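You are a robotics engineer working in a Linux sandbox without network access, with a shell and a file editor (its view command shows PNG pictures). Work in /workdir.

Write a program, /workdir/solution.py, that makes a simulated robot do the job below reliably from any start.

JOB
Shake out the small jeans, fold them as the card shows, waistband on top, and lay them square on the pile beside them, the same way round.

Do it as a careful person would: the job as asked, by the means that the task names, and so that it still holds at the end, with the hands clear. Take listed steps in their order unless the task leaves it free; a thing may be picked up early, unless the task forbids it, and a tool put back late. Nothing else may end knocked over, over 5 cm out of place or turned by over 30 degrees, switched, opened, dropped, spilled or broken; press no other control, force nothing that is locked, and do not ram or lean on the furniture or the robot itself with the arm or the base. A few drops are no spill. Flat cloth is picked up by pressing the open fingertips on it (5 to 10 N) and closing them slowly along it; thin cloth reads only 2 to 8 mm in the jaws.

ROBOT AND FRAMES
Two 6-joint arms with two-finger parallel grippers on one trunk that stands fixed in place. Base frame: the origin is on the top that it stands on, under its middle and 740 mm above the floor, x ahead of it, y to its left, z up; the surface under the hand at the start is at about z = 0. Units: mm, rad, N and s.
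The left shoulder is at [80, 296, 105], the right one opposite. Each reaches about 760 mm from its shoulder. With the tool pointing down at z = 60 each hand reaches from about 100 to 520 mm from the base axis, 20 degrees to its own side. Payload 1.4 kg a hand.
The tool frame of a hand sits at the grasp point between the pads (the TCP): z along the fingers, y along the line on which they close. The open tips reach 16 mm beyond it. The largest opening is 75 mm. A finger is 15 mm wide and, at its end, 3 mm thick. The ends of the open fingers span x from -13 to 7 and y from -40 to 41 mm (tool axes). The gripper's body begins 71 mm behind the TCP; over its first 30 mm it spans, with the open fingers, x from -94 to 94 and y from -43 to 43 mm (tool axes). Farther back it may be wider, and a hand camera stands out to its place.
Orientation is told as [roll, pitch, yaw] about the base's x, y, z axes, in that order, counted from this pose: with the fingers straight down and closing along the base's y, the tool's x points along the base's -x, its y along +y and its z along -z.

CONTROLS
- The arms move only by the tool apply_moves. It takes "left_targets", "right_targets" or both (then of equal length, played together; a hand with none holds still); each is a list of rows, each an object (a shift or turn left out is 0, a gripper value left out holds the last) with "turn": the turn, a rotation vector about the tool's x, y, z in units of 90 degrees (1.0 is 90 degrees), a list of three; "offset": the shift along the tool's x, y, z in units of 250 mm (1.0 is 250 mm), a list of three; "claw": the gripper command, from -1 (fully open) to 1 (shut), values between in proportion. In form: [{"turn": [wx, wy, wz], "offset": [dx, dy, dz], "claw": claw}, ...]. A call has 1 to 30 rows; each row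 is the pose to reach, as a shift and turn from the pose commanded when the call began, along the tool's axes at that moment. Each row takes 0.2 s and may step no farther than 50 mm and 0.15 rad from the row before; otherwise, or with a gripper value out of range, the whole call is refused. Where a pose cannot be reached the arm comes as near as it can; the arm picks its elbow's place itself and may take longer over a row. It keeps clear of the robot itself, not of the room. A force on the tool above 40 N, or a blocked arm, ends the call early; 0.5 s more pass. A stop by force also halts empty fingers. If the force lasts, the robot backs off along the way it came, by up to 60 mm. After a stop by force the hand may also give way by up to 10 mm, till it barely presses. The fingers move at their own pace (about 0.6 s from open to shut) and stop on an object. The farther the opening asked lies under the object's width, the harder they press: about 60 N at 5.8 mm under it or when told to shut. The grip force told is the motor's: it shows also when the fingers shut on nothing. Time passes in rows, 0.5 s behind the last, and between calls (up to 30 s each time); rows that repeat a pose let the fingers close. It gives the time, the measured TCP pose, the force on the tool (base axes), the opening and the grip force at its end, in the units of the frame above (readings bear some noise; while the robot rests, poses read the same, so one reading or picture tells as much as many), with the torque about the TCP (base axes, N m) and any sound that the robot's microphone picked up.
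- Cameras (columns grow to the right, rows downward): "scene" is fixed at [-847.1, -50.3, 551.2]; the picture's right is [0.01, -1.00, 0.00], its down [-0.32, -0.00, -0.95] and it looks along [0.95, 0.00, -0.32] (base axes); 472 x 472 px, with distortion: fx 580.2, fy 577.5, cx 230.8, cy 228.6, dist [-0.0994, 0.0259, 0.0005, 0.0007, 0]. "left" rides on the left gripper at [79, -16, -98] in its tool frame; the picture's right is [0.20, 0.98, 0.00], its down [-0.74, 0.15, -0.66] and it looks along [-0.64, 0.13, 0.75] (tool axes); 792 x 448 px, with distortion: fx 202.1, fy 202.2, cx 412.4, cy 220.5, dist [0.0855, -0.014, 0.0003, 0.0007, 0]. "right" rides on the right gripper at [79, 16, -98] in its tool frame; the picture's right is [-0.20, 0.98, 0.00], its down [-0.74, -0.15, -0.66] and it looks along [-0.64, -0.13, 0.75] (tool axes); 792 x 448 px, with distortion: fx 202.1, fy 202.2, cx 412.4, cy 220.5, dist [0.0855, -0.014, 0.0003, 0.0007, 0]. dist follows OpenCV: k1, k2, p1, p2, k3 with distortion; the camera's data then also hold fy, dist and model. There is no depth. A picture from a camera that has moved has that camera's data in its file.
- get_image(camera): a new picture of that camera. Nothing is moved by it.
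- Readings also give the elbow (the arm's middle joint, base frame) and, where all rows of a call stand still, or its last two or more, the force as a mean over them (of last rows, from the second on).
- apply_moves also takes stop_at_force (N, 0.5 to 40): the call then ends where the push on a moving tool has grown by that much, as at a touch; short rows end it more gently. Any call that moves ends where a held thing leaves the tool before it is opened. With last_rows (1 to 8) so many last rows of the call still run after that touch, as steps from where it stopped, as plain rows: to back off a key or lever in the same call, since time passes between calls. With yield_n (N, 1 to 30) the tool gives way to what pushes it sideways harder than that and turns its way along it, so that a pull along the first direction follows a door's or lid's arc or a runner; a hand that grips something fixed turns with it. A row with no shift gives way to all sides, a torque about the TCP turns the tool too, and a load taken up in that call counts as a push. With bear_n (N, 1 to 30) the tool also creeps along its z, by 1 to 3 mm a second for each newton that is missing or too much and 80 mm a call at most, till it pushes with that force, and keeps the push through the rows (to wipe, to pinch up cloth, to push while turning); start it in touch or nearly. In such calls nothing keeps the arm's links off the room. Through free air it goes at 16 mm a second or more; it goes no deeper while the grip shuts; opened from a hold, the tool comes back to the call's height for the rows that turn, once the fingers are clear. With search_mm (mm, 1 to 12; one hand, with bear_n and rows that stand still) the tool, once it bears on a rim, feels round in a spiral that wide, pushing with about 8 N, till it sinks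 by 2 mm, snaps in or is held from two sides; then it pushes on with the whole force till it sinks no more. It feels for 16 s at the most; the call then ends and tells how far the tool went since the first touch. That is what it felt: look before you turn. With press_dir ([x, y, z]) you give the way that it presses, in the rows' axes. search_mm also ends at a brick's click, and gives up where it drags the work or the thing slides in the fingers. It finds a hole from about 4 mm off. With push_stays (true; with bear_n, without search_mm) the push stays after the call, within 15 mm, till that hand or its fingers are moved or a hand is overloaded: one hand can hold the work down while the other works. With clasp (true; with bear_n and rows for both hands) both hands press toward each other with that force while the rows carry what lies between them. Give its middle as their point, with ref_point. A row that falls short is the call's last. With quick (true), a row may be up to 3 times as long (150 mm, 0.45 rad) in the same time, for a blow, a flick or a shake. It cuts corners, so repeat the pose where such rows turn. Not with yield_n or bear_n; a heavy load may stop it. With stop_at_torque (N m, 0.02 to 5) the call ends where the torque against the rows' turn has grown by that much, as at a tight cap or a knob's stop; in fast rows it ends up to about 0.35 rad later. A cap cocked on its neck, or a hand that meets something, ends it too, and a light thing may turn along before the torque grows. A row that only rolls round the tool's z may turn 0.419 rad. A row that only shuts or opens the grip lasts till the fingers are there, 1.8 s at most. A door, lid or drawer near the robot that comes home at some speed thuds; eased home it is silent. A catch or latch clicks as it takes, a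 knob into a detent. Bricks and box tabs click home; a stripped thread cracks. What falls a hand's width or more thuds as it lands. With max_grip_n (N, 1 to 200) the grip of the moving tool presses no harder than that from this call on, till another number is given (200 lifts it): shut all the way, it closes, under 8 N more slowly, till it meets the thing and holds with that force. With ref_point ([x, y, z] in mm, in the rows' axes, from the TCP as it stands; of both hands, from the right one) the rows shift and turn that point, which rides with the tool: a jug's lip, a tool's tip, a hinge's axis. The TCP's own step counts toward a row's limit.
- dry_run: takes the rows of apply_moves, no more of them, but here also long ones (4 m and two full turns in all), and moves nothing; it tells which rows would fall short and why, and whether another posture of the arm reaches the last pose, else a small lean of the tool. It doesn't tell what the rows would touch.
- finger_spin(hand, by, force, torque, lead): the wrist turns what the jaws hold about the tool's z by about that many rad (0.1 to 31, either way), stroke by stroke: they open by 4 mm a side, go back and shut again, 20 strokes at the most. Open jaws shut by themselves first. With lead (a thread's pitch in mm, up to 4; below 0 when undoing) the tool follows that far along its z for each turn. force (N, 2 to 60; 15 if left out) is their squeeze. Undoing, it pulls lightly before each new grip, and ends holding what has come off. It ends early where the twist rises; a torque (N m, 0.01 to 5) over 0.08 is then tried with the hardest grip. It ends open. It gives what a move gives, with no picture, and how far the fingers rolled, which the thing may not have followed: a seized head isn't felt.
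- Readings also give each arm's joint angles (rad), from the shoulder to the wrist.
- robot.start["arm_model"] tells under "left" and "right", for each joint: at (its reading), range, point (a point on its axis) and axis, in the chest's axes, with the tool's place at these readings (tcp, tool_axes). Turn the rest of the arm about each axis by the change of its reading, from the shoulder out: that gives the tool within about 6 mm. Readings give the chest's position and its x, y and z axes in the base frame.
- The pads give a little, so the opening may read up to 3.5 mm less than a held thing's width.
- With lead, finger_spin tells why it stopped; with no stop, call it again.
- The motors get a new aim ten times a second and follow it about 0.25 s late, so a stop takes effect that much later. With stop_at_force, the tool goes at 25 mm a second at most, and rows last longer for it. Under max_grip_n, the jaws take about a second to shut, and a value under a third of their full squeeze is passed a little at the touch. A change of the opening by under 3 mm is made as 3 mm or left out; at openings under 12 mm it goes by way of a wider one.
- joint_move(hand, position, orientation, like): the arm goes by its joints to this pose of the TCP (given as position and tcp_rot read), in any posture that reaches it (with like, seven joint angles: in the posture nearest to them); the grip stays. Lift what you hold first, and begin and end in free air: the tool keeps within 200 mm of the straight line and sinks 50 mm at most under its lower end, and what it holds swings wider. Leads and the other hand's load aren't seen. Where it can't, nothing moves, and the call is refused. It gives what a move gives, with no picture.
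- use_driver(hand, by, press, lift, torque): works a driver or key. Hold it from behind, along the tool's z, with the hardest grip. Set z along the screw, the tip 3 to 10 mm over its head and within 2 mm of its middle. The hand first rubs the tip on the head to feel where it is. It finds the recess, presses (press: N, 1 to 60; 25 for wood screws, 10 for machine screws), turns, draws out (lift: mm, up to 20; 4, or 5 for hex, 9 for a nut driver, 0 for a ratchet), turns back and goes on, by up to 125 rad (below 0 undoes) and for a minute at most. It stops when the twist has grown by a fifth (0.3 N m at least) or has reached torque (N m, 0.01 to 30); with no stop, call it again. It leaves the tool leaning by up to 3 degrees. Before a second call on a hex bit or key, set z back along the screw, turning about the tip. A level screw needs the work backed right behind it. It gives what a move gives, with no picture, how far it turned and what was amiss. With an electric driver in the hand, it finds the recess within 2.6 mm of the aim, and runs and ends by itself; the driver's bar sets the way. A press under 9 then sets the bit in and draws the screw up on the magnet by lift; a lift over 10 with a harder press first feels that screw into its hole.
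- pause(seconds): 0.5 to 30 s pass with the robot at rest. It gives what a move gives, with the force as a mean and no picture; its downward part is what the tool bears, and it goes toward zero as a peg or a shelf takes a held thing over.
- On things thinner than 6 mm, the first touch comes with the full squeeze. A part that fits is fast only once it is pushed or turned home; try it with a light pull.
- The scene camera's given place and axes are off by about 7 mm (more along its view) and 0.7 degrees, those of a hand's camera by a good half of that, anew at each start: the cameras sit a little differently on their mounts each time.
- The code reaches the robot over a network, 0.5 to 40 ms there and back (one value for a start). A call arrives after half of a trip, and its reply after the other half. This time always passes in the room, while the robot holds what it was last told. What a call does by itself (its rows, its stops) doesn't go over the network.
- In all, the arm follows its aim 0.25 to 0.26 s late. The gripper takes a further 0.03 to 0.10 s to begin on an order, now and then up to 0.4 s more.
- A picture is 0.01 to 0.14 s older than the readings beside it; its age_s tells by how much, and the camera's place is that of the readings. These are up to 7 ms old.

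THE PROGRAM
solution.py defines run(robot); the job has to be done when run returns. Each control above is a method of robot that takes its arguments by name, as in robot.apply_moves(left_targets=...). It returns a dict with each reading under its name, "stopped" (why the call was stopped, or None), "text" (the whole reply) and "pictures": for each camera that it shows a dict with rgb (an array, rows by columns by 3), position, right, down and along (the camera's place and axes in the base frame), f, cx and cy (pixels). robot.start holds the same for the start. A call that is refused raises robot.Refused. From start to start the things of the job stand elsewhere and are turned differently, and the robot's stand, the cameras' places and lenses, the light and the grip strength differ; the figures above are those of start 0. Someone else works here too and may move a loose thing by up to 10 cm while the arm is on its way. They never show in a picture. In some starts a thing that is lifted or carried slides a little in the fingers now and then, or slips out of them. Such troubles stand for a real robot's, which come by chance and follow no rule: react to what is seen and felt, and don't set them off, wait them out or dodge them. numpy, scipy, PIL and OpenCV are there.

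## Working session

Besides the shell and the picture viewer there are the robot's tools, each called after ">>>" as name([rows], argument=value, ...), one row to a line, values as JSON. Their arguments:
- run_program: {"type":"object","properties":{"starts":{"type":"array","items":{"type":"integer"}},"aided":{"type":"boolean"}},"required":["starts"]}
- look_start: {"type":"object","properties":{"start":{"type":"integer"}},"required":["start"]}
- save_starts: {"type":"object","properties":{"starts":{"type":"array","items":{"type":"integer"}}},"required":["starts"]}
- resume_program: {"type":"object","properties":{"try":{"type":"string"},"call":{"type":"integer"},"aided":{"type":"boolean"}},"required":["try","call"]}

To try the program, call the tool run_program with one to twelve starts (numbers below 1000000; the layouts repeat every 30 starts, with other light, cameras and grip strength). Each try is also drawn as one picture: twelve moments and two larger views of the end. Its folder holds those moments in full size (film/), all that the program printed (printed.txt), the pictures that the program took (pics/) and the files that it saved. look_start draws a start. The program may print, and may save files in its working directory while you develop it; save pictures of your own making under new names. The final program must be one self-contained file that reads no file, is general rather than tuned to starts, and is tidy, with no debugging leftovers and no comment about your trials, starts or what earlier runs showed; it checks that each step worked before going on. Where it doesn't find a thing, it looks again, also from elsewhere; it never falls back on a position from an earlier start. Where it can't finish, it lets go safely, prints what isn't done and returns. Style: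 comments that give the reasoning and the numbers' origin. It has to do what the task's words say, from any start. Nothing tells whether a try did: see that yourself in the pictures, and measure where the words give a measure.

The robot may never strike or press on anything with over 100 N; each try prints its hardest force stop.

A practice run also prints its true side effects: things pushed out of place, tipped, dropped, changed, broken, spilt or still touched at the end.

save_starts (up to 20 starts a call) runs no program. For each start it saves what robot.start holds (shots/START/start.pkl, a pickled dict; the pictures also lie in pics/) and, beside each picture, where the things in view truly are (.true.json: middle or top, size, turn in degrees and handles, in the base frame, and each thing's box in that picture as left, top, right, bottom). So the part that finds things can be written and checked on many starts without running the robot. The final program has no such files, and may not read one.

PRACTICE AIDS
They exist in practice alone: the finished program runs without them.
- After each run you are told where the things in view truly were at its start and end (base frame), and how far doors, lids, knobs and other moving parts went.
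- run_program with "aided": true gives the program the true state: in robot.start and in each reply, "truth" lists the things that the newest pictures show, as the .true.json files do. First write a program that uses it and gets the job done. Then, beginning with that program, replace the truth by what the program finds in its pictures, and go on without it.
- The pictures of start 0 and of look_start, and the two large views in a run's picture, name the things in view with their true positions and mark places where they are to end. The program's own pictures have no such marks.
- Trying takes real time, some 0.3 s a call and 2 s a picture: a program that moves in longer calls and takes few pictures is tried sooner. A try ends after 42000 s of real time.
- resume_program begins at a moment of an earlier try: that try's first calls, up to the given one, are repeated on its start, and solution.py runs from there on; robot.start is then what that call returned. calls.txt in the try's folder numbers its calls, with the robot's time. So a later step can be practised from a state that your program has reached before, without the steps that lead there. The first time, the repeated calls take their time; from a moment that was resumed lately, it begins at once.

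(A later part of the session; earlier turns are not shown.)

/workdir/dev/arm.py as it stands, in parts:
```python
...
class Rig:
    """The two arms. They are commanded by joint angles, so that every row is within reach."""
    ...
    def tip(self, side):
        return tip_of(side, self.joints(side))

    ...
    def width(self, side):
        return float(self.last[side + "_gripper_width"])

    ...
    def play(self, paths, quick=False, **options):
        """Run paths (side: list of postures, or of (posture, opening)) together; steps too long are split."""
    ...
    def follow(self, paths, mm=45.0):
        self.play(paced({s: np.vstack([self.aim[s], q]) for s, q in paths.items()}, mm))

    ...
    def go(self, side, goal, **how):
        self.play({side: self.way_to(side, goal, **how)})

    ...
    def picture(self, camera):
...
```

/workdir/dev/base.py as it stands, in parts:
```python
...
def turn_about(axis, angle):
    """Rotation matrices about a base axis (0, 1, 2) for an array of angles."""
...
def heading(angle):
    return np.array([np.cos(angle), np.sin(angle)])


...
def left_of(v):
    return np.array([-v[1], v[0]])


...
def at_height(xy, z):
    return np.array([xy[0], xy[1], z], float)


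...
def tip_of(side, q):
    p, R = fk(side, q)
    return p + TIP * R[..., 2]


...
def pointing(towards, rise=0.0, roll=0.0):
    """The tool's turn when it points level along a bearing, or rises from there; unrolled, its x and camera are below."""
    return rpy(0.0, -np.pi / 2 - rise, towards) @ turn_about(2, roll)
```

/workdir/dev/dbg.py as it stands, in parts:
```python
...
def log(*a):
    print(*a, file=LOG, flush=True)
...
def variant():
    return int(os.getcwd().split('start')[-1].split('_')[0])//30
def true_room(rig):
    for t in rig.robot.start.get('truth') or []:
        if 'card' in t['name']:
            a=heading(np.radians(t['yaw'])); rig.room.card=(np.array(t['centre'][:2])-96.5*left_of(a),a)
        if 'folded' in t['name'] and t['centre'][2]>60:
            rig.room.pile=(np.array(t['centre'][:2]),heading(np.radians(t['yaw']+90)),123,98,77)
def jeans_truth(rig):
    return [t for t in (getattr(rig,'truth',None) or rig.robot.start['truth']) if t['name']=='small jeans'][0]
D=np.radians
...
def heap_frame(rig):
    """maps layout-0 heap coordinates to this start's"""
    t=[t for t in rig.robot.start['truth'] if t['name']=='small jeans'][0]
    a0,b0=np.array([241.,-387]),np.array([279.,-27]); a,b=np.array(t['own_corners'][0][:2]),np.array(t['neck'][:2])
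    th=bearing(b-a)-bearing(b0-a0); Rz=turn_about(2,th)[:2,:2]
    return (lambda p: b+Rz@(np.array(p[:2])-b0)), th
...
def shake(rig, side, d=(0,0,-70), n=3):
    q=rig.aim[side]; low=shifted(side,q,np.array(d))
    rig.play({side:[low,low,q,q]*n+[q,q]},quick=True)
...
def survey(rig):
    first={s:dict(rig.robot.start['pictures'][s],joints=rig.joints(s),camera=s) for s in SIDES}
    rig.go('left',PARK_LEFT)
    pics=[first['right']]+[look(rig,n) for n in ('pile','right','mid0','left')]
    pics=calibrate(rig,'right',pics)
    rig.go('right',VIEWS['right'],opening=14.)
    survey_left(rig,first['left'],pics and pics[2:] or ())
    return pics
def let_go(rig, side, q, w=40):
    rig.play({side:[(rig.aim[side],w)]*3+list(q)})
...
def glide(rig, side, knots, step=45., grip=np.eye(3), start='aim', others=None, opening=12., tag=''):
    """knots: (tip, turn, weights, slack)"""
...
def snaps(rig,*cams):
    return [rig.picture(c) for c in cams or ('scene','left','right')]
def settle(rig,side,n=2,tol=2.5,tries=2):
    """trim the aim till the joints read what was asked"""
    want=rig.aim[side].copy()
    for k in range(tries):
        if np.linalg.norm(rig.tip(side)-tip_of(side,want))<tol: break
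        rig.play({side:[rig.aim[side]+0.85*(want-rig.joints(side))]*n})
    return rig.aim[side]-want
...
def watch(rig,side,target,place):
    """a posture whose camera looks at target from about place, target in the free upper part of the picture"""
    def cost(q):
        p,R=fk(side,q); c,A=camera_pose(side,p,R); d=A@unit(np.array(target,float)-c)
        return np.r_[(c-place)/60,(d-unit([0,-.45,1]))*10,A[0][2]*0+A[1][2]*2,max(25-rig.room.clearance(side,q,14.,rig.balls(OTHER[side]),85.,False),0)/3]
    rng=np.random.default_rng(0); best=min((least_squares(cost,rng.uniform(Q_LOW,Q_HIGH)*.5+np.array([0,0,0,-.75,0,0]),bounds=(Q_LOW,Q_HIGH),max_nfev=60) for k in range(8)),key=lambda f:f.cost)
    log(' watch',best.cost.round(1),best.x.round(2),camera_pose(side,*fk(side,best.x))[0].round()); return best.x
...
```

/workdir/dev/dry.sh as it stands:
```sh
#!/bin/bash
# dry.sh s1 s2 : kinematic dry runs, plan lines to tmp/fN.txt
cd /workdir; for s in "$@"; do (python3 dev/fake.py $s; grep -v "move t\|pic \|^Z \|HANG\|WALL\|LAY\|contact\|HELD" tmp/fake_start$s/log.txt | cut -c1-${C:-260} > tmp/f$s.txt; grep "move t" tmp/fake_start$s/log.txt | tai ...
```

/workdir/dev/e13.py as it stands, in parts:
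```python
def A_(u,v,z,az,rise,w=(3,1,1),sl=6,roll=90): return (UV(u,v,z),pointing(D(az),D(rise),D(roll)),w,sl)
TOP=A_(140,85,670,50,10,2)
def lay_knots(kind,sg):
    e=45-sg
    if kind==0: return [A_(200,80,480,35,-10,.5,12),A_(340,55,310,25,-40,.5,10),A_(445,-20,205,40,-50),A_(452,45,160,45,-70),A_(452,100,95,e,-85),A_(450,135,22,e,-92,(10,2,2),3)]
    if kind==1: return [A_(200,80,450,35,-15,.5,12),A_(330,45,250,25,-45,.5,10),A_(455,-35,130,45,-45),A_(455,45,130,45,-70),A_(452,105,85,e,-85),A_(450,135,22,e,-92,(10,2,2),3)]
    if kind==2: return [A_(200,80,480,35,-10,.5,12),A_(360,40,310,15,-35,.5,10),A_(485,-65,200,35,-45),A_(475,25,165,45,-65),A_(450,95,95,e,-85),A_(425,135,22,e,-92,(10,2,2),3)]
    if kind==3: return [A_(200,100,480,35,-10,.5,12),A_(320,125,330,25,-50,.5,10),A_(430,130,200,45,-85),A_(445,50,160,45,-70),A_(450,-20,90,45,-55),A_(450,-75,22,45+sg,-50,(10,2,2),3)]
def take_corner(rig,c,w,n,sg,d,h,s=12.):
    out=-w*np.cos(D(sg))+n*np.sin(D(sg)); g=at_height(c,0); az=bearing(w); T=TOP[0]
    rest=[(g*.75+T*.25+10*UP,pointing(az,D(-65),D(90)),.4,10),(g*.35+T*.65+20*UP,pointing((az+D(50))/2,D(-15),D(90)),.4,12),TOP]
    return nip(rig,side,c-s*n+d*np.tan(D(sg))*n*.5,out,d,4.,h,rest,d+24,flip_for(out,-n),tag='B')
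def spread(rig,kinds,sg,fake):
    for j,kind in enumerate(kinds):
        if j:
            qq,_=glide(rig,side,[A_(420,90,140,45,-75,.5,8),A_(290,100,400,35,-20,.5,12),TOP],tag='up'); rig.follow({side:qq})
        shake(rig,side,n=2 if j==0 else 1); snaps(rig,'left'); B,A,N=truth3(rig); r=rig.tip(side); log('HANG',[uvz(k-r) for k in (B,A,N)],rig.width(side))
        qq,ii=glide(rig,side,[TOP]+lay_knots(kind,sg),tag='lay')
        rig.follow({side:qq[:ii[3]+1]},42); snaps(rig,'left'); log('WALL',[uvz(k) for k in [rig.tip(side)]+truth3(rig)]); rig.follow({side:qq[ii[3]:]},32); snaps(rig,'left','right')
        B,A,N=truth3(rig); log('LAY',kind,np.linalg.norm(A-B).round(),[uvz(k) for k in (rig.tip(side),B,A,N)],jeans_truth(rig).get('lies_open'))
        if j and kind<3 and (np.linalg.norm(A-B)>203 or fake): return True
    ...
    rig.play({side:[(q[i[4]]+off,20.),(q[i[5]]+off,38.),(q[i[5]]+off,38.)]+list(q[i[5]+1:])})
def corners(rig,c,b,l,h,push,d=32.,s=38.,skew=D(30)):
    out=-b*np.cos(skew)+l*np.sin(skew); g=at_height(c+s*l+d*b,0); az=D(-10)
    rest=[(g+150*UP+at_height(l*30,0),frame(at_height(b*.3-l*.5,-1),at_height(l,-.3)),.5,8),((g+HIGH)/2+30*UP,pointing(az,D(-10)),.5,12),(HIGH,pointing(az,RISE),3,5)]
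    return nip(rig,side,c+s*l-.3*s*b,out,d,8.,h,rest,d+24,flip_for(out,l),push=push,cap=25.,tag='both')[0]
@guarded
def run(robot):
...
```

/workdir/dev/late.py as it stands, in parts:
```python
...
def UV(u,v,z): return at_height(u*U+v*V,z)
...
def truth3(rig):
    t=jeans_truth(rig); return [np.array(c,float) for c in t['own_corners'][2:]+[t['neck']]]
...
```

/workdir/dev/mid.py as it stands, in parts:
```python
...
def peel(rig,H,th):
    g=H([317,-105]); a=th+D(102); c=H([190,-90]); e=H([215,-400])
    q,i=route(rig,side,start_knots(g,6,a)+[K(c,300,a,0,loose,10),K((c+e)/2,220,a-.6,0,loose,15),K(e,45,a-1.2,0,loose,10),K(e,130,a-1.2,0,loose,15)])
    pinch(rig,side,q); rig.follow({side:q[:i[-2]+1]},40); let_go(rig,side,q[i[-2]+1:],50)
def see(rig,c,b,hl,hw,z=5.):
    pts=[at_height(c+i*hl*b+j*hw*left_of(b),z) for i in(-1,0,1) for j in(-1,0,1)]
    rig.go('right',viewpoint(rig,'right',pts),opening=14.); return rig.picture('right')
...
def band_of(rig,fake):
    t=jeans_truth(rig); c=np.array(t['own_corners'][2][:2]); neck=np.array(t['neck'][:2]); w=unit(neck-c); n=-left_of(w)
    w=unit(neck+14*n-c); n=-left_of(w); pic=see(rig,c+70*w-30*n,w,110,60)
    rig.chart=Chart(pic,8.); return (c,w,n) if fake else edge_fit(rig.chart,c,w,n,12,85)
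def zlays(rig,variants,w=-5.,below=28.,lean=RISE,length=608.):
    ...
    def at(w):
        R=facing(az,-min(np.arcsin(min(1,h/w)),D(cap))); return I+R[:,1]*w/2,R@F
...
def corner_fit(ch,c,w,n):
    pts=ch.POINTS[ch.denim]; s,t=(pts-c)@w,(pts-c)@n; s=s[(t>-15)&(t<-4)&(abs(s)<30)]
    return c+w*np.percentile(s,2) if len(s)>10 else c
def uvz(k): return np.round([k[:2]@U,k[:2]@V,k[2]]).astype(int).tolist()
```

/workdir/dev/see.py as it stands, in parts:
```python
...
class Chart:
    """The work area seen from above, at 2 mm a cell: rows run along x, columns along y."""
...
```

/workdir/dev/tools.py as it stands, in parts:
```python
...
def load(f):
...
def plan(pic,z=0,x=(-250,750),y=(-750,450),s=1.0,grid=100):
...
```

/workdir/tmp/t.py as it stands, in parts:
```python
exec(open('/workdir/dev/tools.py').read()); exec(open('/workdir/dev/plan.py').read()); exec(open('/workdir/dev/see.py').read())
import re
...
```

View /workdir/tmp/a.png

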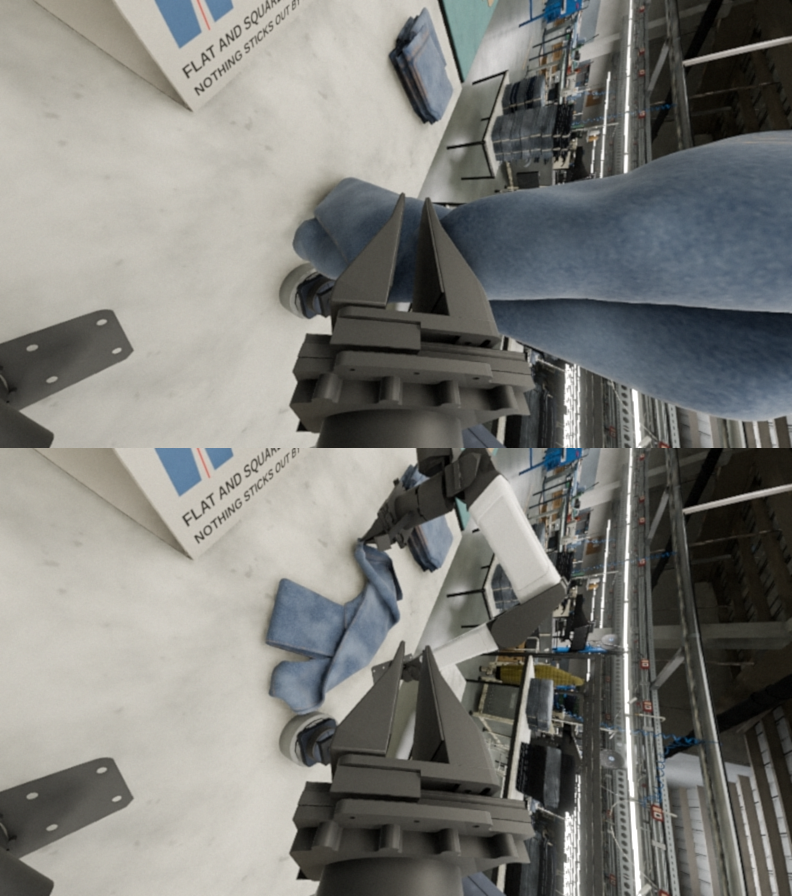

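```bash
cd /workdir; cat > tmp/v.py <<'E'
exec(open('/workdir/dev/tools.py').read())
rows=[];r2=[]
for s in (8,42,78,112,248,282,318,190):
    d=f'/workdir/runs/019_start{s}'; L=[l for l in open(d+'/log.txt') if l[:4]=='LAY ']; j=[l[4] for l in L].index('3')
    fs=sorted(glob.glob(d+'/pics/*_left.png'))[5:]; p=load(fs[3*j+2]); im=plan(p,z=8,x=(0,480),y=(-440,160),s=.75,grid=0); cv2.putText(im,str(s),(5,16),0,.5,(0,0,255),2); rows.append(im)
    n=int(os.path.basename(fs[3*j+2])[:3])+1; r2.append(cv2.resize(cv2.imread(d+f'/pics/{n:03d}_right.png'),(450,255),interpolation=cv2.INTER_AREA))
cv2.imwrite('/workdir/tmp/a.png',np.vstack([np.hstack(rows[:4]),np.hstack(r2[:4]),np.hstack(rows[4:])]))
E
python3 tmp/v.py
```

```text
(no output)
```

View /workdir/tmp/a.png

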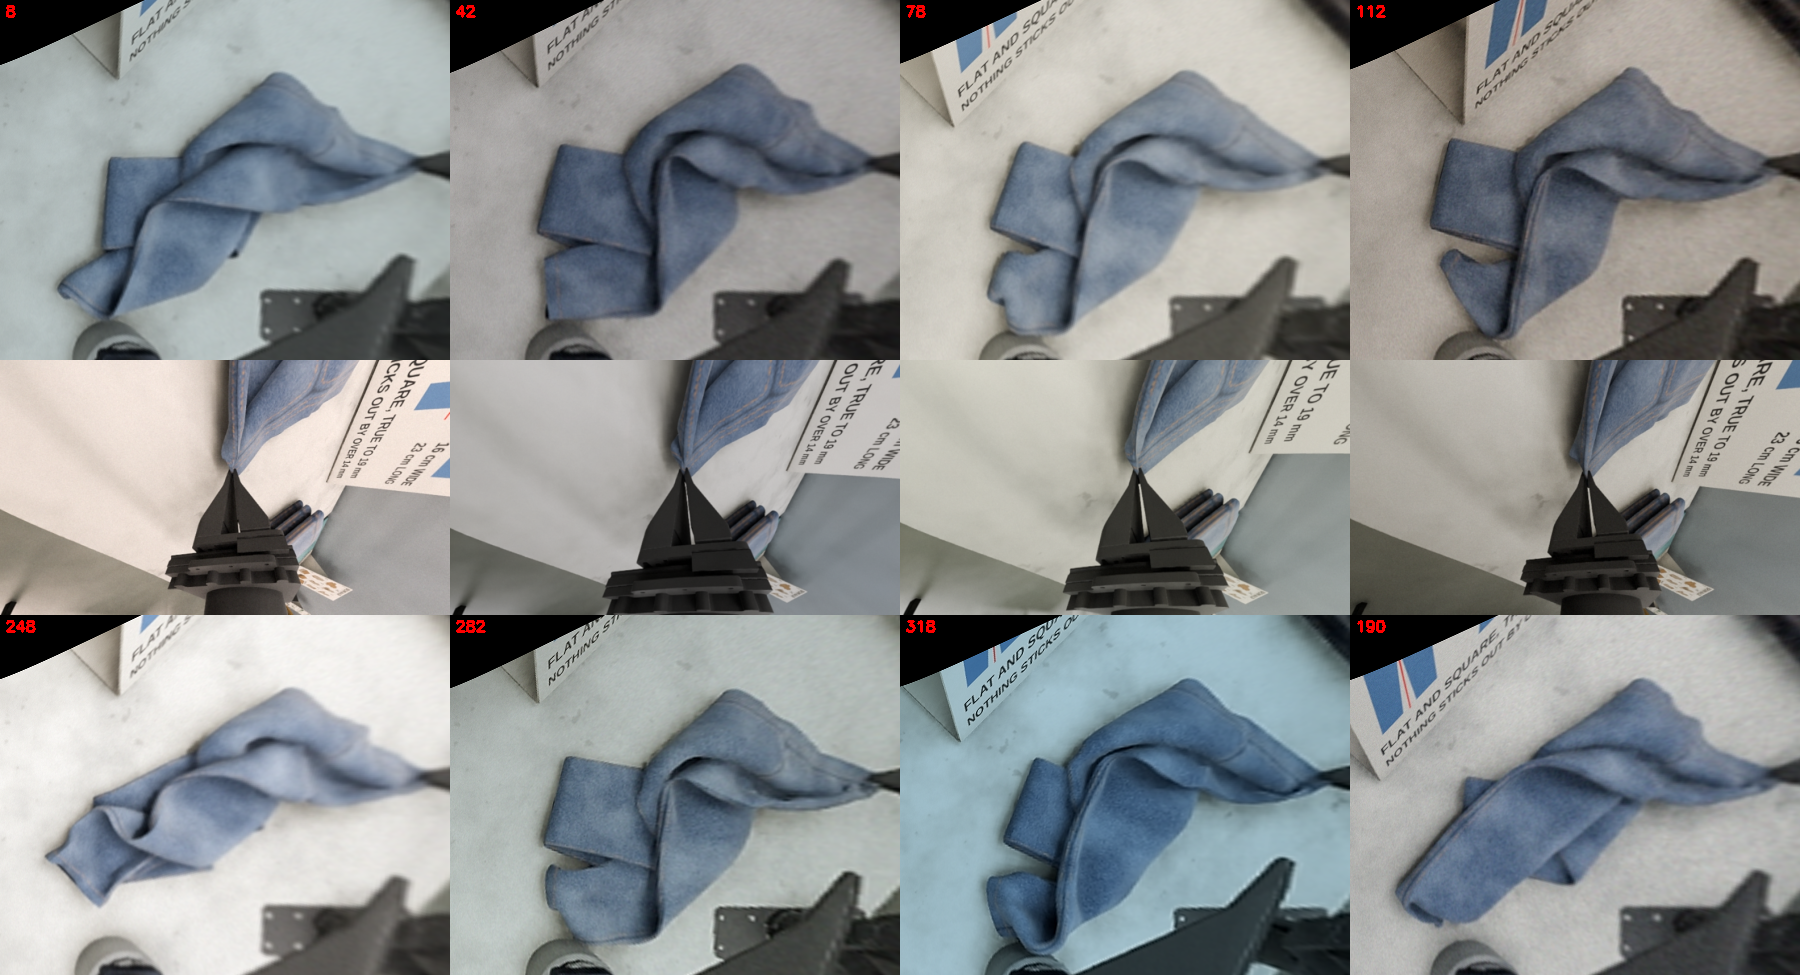

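```bash
cd /workdir
cat >> dev/see.py <<'E'

def find_corner(chart, near, along, hand, within=45.0, turn=0.45, spread=np.radians(102)):
    """A corner of denim on the table: its place, the bearing of the edge that runs from it, and how well it fits.

    The second edge lies spread further round, to the left where hand is 1 and to the right where it is -1.
    """
    sign = np.where(chart.seen, np.clip((chart.blue - 0.2) / 0.15, -1, 1), 0.0)
    first, second = np.arange(4, 70, 5.0)[:, None], np.arange(4, 45, 5.0)[:, None]
    rim = np.r_[first * [1, 0], second * heading(spread)]
    inward = np.r_[first * 0 + [0, 1], second * 0 - left_of(heading(spread))]
    probes = np.concatenate([rim + d * inward for d in (-7, -2, 2, 7)] + [[[-6, -6], [-10, -3], [-3, -10]]]) * [1, hand]
    want = np.r_[np.repeat([-1, -1, 1, 1], len(rim)), -3, -3, -3]
    corner, angle = np.asarray(near, float), along
    for step, far, swing in ((4.0, within, turn), (0.7, 5.0, 0.1)):
        grid = np.arange(-far, far + 0.1, step)
        places = corner + np.stack(np.meshgrid(grid, grid), -1).reshape(-1, 2)
        angles = angle + np.arange(-swing, swing + 0.01, step / 50)
        fit = np.array([chart.at(sign, places[:, None] + probes @ turn_about(2, a)[:2, :2].T) @ want for a in angles])
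        i, j = np.unravel_index(fit.argmax(), fit.shape)
        corner, angle = places[j], angles[i]
    return corner, angle, fit.max() / abs(want).sum()
E
python3 - <<'E'
s=open('/workdir/dev/e13.py').read()
a=s[:s.index('def lay_knots')]+s[s.index('def take_corner'):s.index('def spread')]+s[s.index('def corners'):s.index('@guarded')]
open('/workdir/dev/e14.py','w').write(a+'''
def spread(rig,N,fake):
    vend=(-75,-95)[N%2]
    lay=[A_(200,100,480,35,-10,.5,12),A_(320,125,330,25,-50,.5,10),A_(430,130,200,45,-85),A_(445,50,160,45,-70),A_(450,-20,90,45,-55),A_(452,vend,22,45,-50,(10,2,2),3)]
    for j in range(3):
        if j:
            qq,_=glide(rig,side,[A_(420,20,140,45,-65,.5,8),A_(290,100,400,35,-20,.5,12),TOP],tag='up'); rig.follow({side:qq})
        shake(rig,side,n=2); snaps(rig,'scene'); B,A,neck=truth3(rig); r=rig.tip(side); log('HANG',[uvz(k-r) for k in (B,A,neck)],rig.width(side))
        qq,ii=glide(rig,side,[TOP]+lay,tag='lay')
        rig.follow({side:qq[:ii[3]+1]},42); rig.follow({side:qq[ii[3]:]},32); pic=rig.picture('left')
        B,A,neck=truth3(rig); log('LAY',np.linalg.norm(A-B).round(),[uvz(k) for k in (rig.tip(side),B,A,neck)],jeans_truth(rig).get('lies_open'))
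        if fake: return UV(415,112,0)[:2],D(-123)
        c,az,fit=find_corner(Chart(pic,5.),UV(415,110,0)[:2],D(-123),-1); log('CORNER',uvz(at_height(c,0)),np.degrees(az).round(),fit.round(2))
        if np.linalg.norm(A-B)>183 and fit>.6: return c,az
def fold_back(rig,A,az,tilt,low,bite=14.,s=12.):
    g=tip_of(side,rig.aim[side]); b=heading(az); l=-left_of(b); e=A+s*l+bite*b; M=lambda k,z:at_height(g[:2]+(e-g[:2])*k,z); firm=(8,.3,.3); C=lambda t:pointing(az+np.pi,D(-90-t),D(90))
    q,i=glide(rig,side,[(M(.15,75),C(-25),firm,5),(M(.5,105),C(0),firm,5),(M(.9,65),C(tilt*.7),firm,4),(M(1,32),C(tilt),(20,2,2),2),(M(1,low),C(tilt),(20,2,2),2),
        (M(1,low+12)-at_height(8*b,0),C(tilt),5,2),(M(1,55)-at_height(25*b,0),C(tilt),3,3),(M(1,110)-at_height(20*b,0),C(0),.5,8)],tag='back')
    rig.follow({side:q[:i[1]+1]},30); snaps(rig,'right'); rig.follow({side:q[i[1]:i[3]+1]},30); off=settle(rig,side,tries=1); snaps(rig,'right'); rig.play({side:[q[i[4]]+off]*2}); snaps(rig,'right'); log('OVER',[uvz(k) for k in [rig.tip(side)]+truth3(rig)],'aim',uvz(M(1,low)))
    rig.play({side:[(q[i[4]]+off,16.),(q[i[4]]+off,30.),(q[i[5]]+off,40.),(q[i[5]]+off,40.)]+list(q[i[5]+1:])})
@guarded
def run(robot):
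    rig = Rig(robot); true_room(rig); N=variant()%12; fake='fake' in os.getcwd()
    survey(rig); H,th=heap_frame(rig)
    peel(rig,H,th)
    rig.go('left',watch(rig,'left',(370,-230,20),np.array([300,70,420.])),opening=14.)
    for k in range(3):
        c,w,n=band_of(rig,fake)
        if not fake: c=corner_fit(rig.chart,c,w,n)
        q,i=take_corner(rig,c,w,n,0,(24,30)[N//2%2],1.5)
        if rig.width(side)>1.5: break
        let_go(rig,side,q[1:2])
    else: return
    rig.follow({side:q})
    found=spread(rig,N,fake)
    if not found: return
    A0,az=found; b=heading(az); l=-left_of(b); fold_back(rig,A0,az,*[(10,12),(25,12),(25,18)][N//4])
    pic=see(rig,A0+50*b+50*l,b,110,110); B,A,neck=truth3(rig); log('HALVED',((B-A)[:2]@b).round(),((B-A)[:2]@l).round(),[uvz(k) for k in (B,A,neck)])
    c=A0
    if not fake: c,az,fit=find_corner(Chart(pic,7.),A0,az,-1); log('CORNER',uvz(at_height(c,0)),np.degrees(az).round(),fit.round(2)); b=heading(az); l=-left_of(b)
    q=corners(rig,c,b,l,(6,8.5)[N//2%2],(0,.6)[N%2],d=34.); rig.follow({side:q})
    Z=[(35,110,45),(15,110,45),(35,95,70)]; zlays(rig,[Z[N%3],Z[(N+1)%3]])
    m,v=rig.room.pile[:2]; see(rig,m,v,150,125,100.); snaps(rig,'scene'); log('END',jeans_truth(rig))
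''')
E
sed -i 's/rig.go(.left.,watch(rig,.left.,(370,-230,20),np.array(\[300,70,420.\])),opening=14.)/rig.go("left",watch(rig,"left",(300,-230,150),np.array([230,200,430.])),opening=14.)/' dev/e14.py
cat > tmp/v.py <<'E'
exec(open('/workdir/dev/tools.py').read()); exec(open('/workdir/dev/see.py').read())
U=heading(-np.pi/4);V=heading(np.pi/4)
for s in (8,42,78,112,248,282,318,190):
    d=f'/workdir/runs/019_start{s}'; L=[l for l in open(d+'/log.txt') if l[:4]=='LAY ']; j=[l[4] for l in L].index('3')
    fs=sorted(glob.glob(d+'/pics/*_left.png'))[5:]; p=load(fs[3*j+2]); c,az,fit=find_corner(Chart(p,5.),415*U+110*V,np.radians(-123),-1); print(s,round(c@U),round(c@V),np.degrees(az).round(),fit.round(2),eval(L[j][L[j].index('['):L[j].rindex(']')+1])[2])
E
python3 tmp/v.py; bash dev/mk.sh base.py plan.py arm.py vis.py see.py view.py cal.py dbg.py late.py mid.py e14.py; dev/dry.sh 145 297; grep "plan back\|plan both\|plan lay\|Trace" tmp/f145.txt tmp/f297.txt; tail -1 tmp/f145.txt
```

```text
8 400 126 -122.0 0.38 [405, 114, 3]
42 426 123 -128.0 0.43 [426, 110, 3]
78 436 116 -131.0 0.32 [412, 110, 2]
112 408 124 -133.0 0.38 [422, 122, 4]
248 434 112 -131.0 0.26 [409, 98, 1]
282 407 118 -124.0 0.37 [409, 106, 2]
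318 447 120 -135.0 0.55 [418, 121, 4]
190 447 118 -131.0 0.51 [422, 117, 4]
tmp/f145.txt: plan lay right 3.1 tip err [0, 0, 0, 0, 0, 0, 0] axes err [[11, 5, 12], [13, 10, 16], [6, 5, 3], [3, 16, 16], [0, 3, 3], [2, 5, 5], [1, 7, 7]]
tmp/f145.txt: plan back right 2.1 tip err [0, 0, 0, 0, 0, 0, 0, 0] axes err [[2, 2, 2], [0, 7, 7], [1, 8, 8], [0, 7, 7], [0, 2, 2], [0, 1, 1], [2, 6, 6], [5, 10, 11]]
tmp/f145.txt: plan both right 2.4 tip err [0, 0, 0, 0, 0, 0, 0, 0] axes err [[3, 2, 4], [0, 0, 0], [0, 1, 1], [0, 1, 1], [4, 2, 3], [14, 17, 9], [7, 1, 7], [2, 2, 2]]
tmp/f297.txt: plan lay right 3.2 tip err [0, 0, 0, 0, 0, 0, 0] axes err [[11, 6, 12], [13, 10, 16], [6, 5, 3], [3, 16, 16], [0, 3, 3], [2, 5, 5], [1, 8, 8]]
tmp/f297.txt: plan back right 3.0 tip err [0, 0, 0, 0, 0, 0, 0, 0] axes err [[2, 2, 3], [0, 8, 8], [1, 12, 12], [1, 12, 12], [1, 12, 12], [4, 11, 11], [5, 13, 14], [7, 6, 9]]
tmp/f297.txt: plan both right 3.5 tip err [0, 0, 0, 0, 0, 0, 0, 0] axes err [[3, 2, 4], [0, 0, 0], [1, 0, 1], [4, 4, 6], [6, 3, 6], [14, 17, 10], [7, 1, 7], [2, 2, 2]]
79 move t 133.7 wall 26 | tip [473, -381, 397] F [0.0, 0.1, -0.8] w 14.0 
```

```bash
cd /workdir; ls; ls dev tmp | head -150; wc -l dev/*.py
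```

```text
__pycache__
dev
pics
runs
shots
solution.py
start0
tmp
dev:
air.py
arm.py
base.py
base_v1.py
cal.py
crops.py
dbg.py
dry.sh
e1.py
e10.py
e11.py
e12.py
e13.py
e14.py
e2.py
e3.py
e4.py
e5.py
e6.py
e7.py
e8.py
e9.py
fake.py
grid.py
kin.py
last.py
late.py
mid.py
mk.sh
mont.py
plan.py
r1.py
r2.py
r3.py
reg.py
reg2.py
see.py
tools.py
upright.py
view.py
vis.py

tmp:
a.png
b.png
c.png
dev_v1
f112.txt
f145.txt
f190.txt
f297.txt
f78.txt
f8.txt
fake_start0
fake_start107
fake_start112
fake_start12
fake_start124
fake_start125
fake_start132
fake_start137
fake_start145
fake_start15
fake_start155
fake_start156
fake_start167
fake_start17
fake_start186
fake_start187
fake_start190
fake_start197
fake_start202
fake_start210
fake_start217
fake_start218
fake_start22
fake_start222
fake_start227
fake_start248
fake_start249
fake_start252
fake_start257
fake_start27
fake_start279
fake_start282
fake_start287
fake_start297
fake_start31
fake_start310
fake_start312
fake_start317
fake_start335
fake_start341
fake_start342
fake_start347
fake_start42
fake_start47
fake_start62
fake_start77
fake_start78
fake_start8
fake_start93
fake_start94
log.txt
m0.png
m1.png
m2.png
t.py
v.py
    68 dev/air.py
   126 dev/arm.py
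   167 dev/base.py
   143 dev/base_v1.py
    98 dev/cal.py
    12 dev/crops.py
   171 dev/dbg.py
    30 dev/e1.py
    63 dev/e10.py
    32 dev/e11.py
    84 dev/e12.py
    56 dev/e13.py
    54 dev/e14.py
    25 dev/e2.py
    27 dev/e3.py
    20 dev/e4.py
    46 dev/e5.py
    26 dev/e6.py
    22 dev/e7.py
    18 dev/e8.py
    45 dev/e9.py
    33 dev/fake.py
    17 dev/grid.py
    32 dev/kin.py
    20 dev/last.py
   144 dev/late.py
    66 dev/mid.py
    11 dev/mont.py
   155 dev/plan.py
     9 dev/r1.py
    26 dev/r2.py
     8 dev/r3.py
    59 dev/reg.py
    31 dev/reg2.py
    57 dev/see.py
    26 dev/tools.py
    12 dev/upright.py
    30 dev/view.py
    29 dev/vis.py
  2098 total
```

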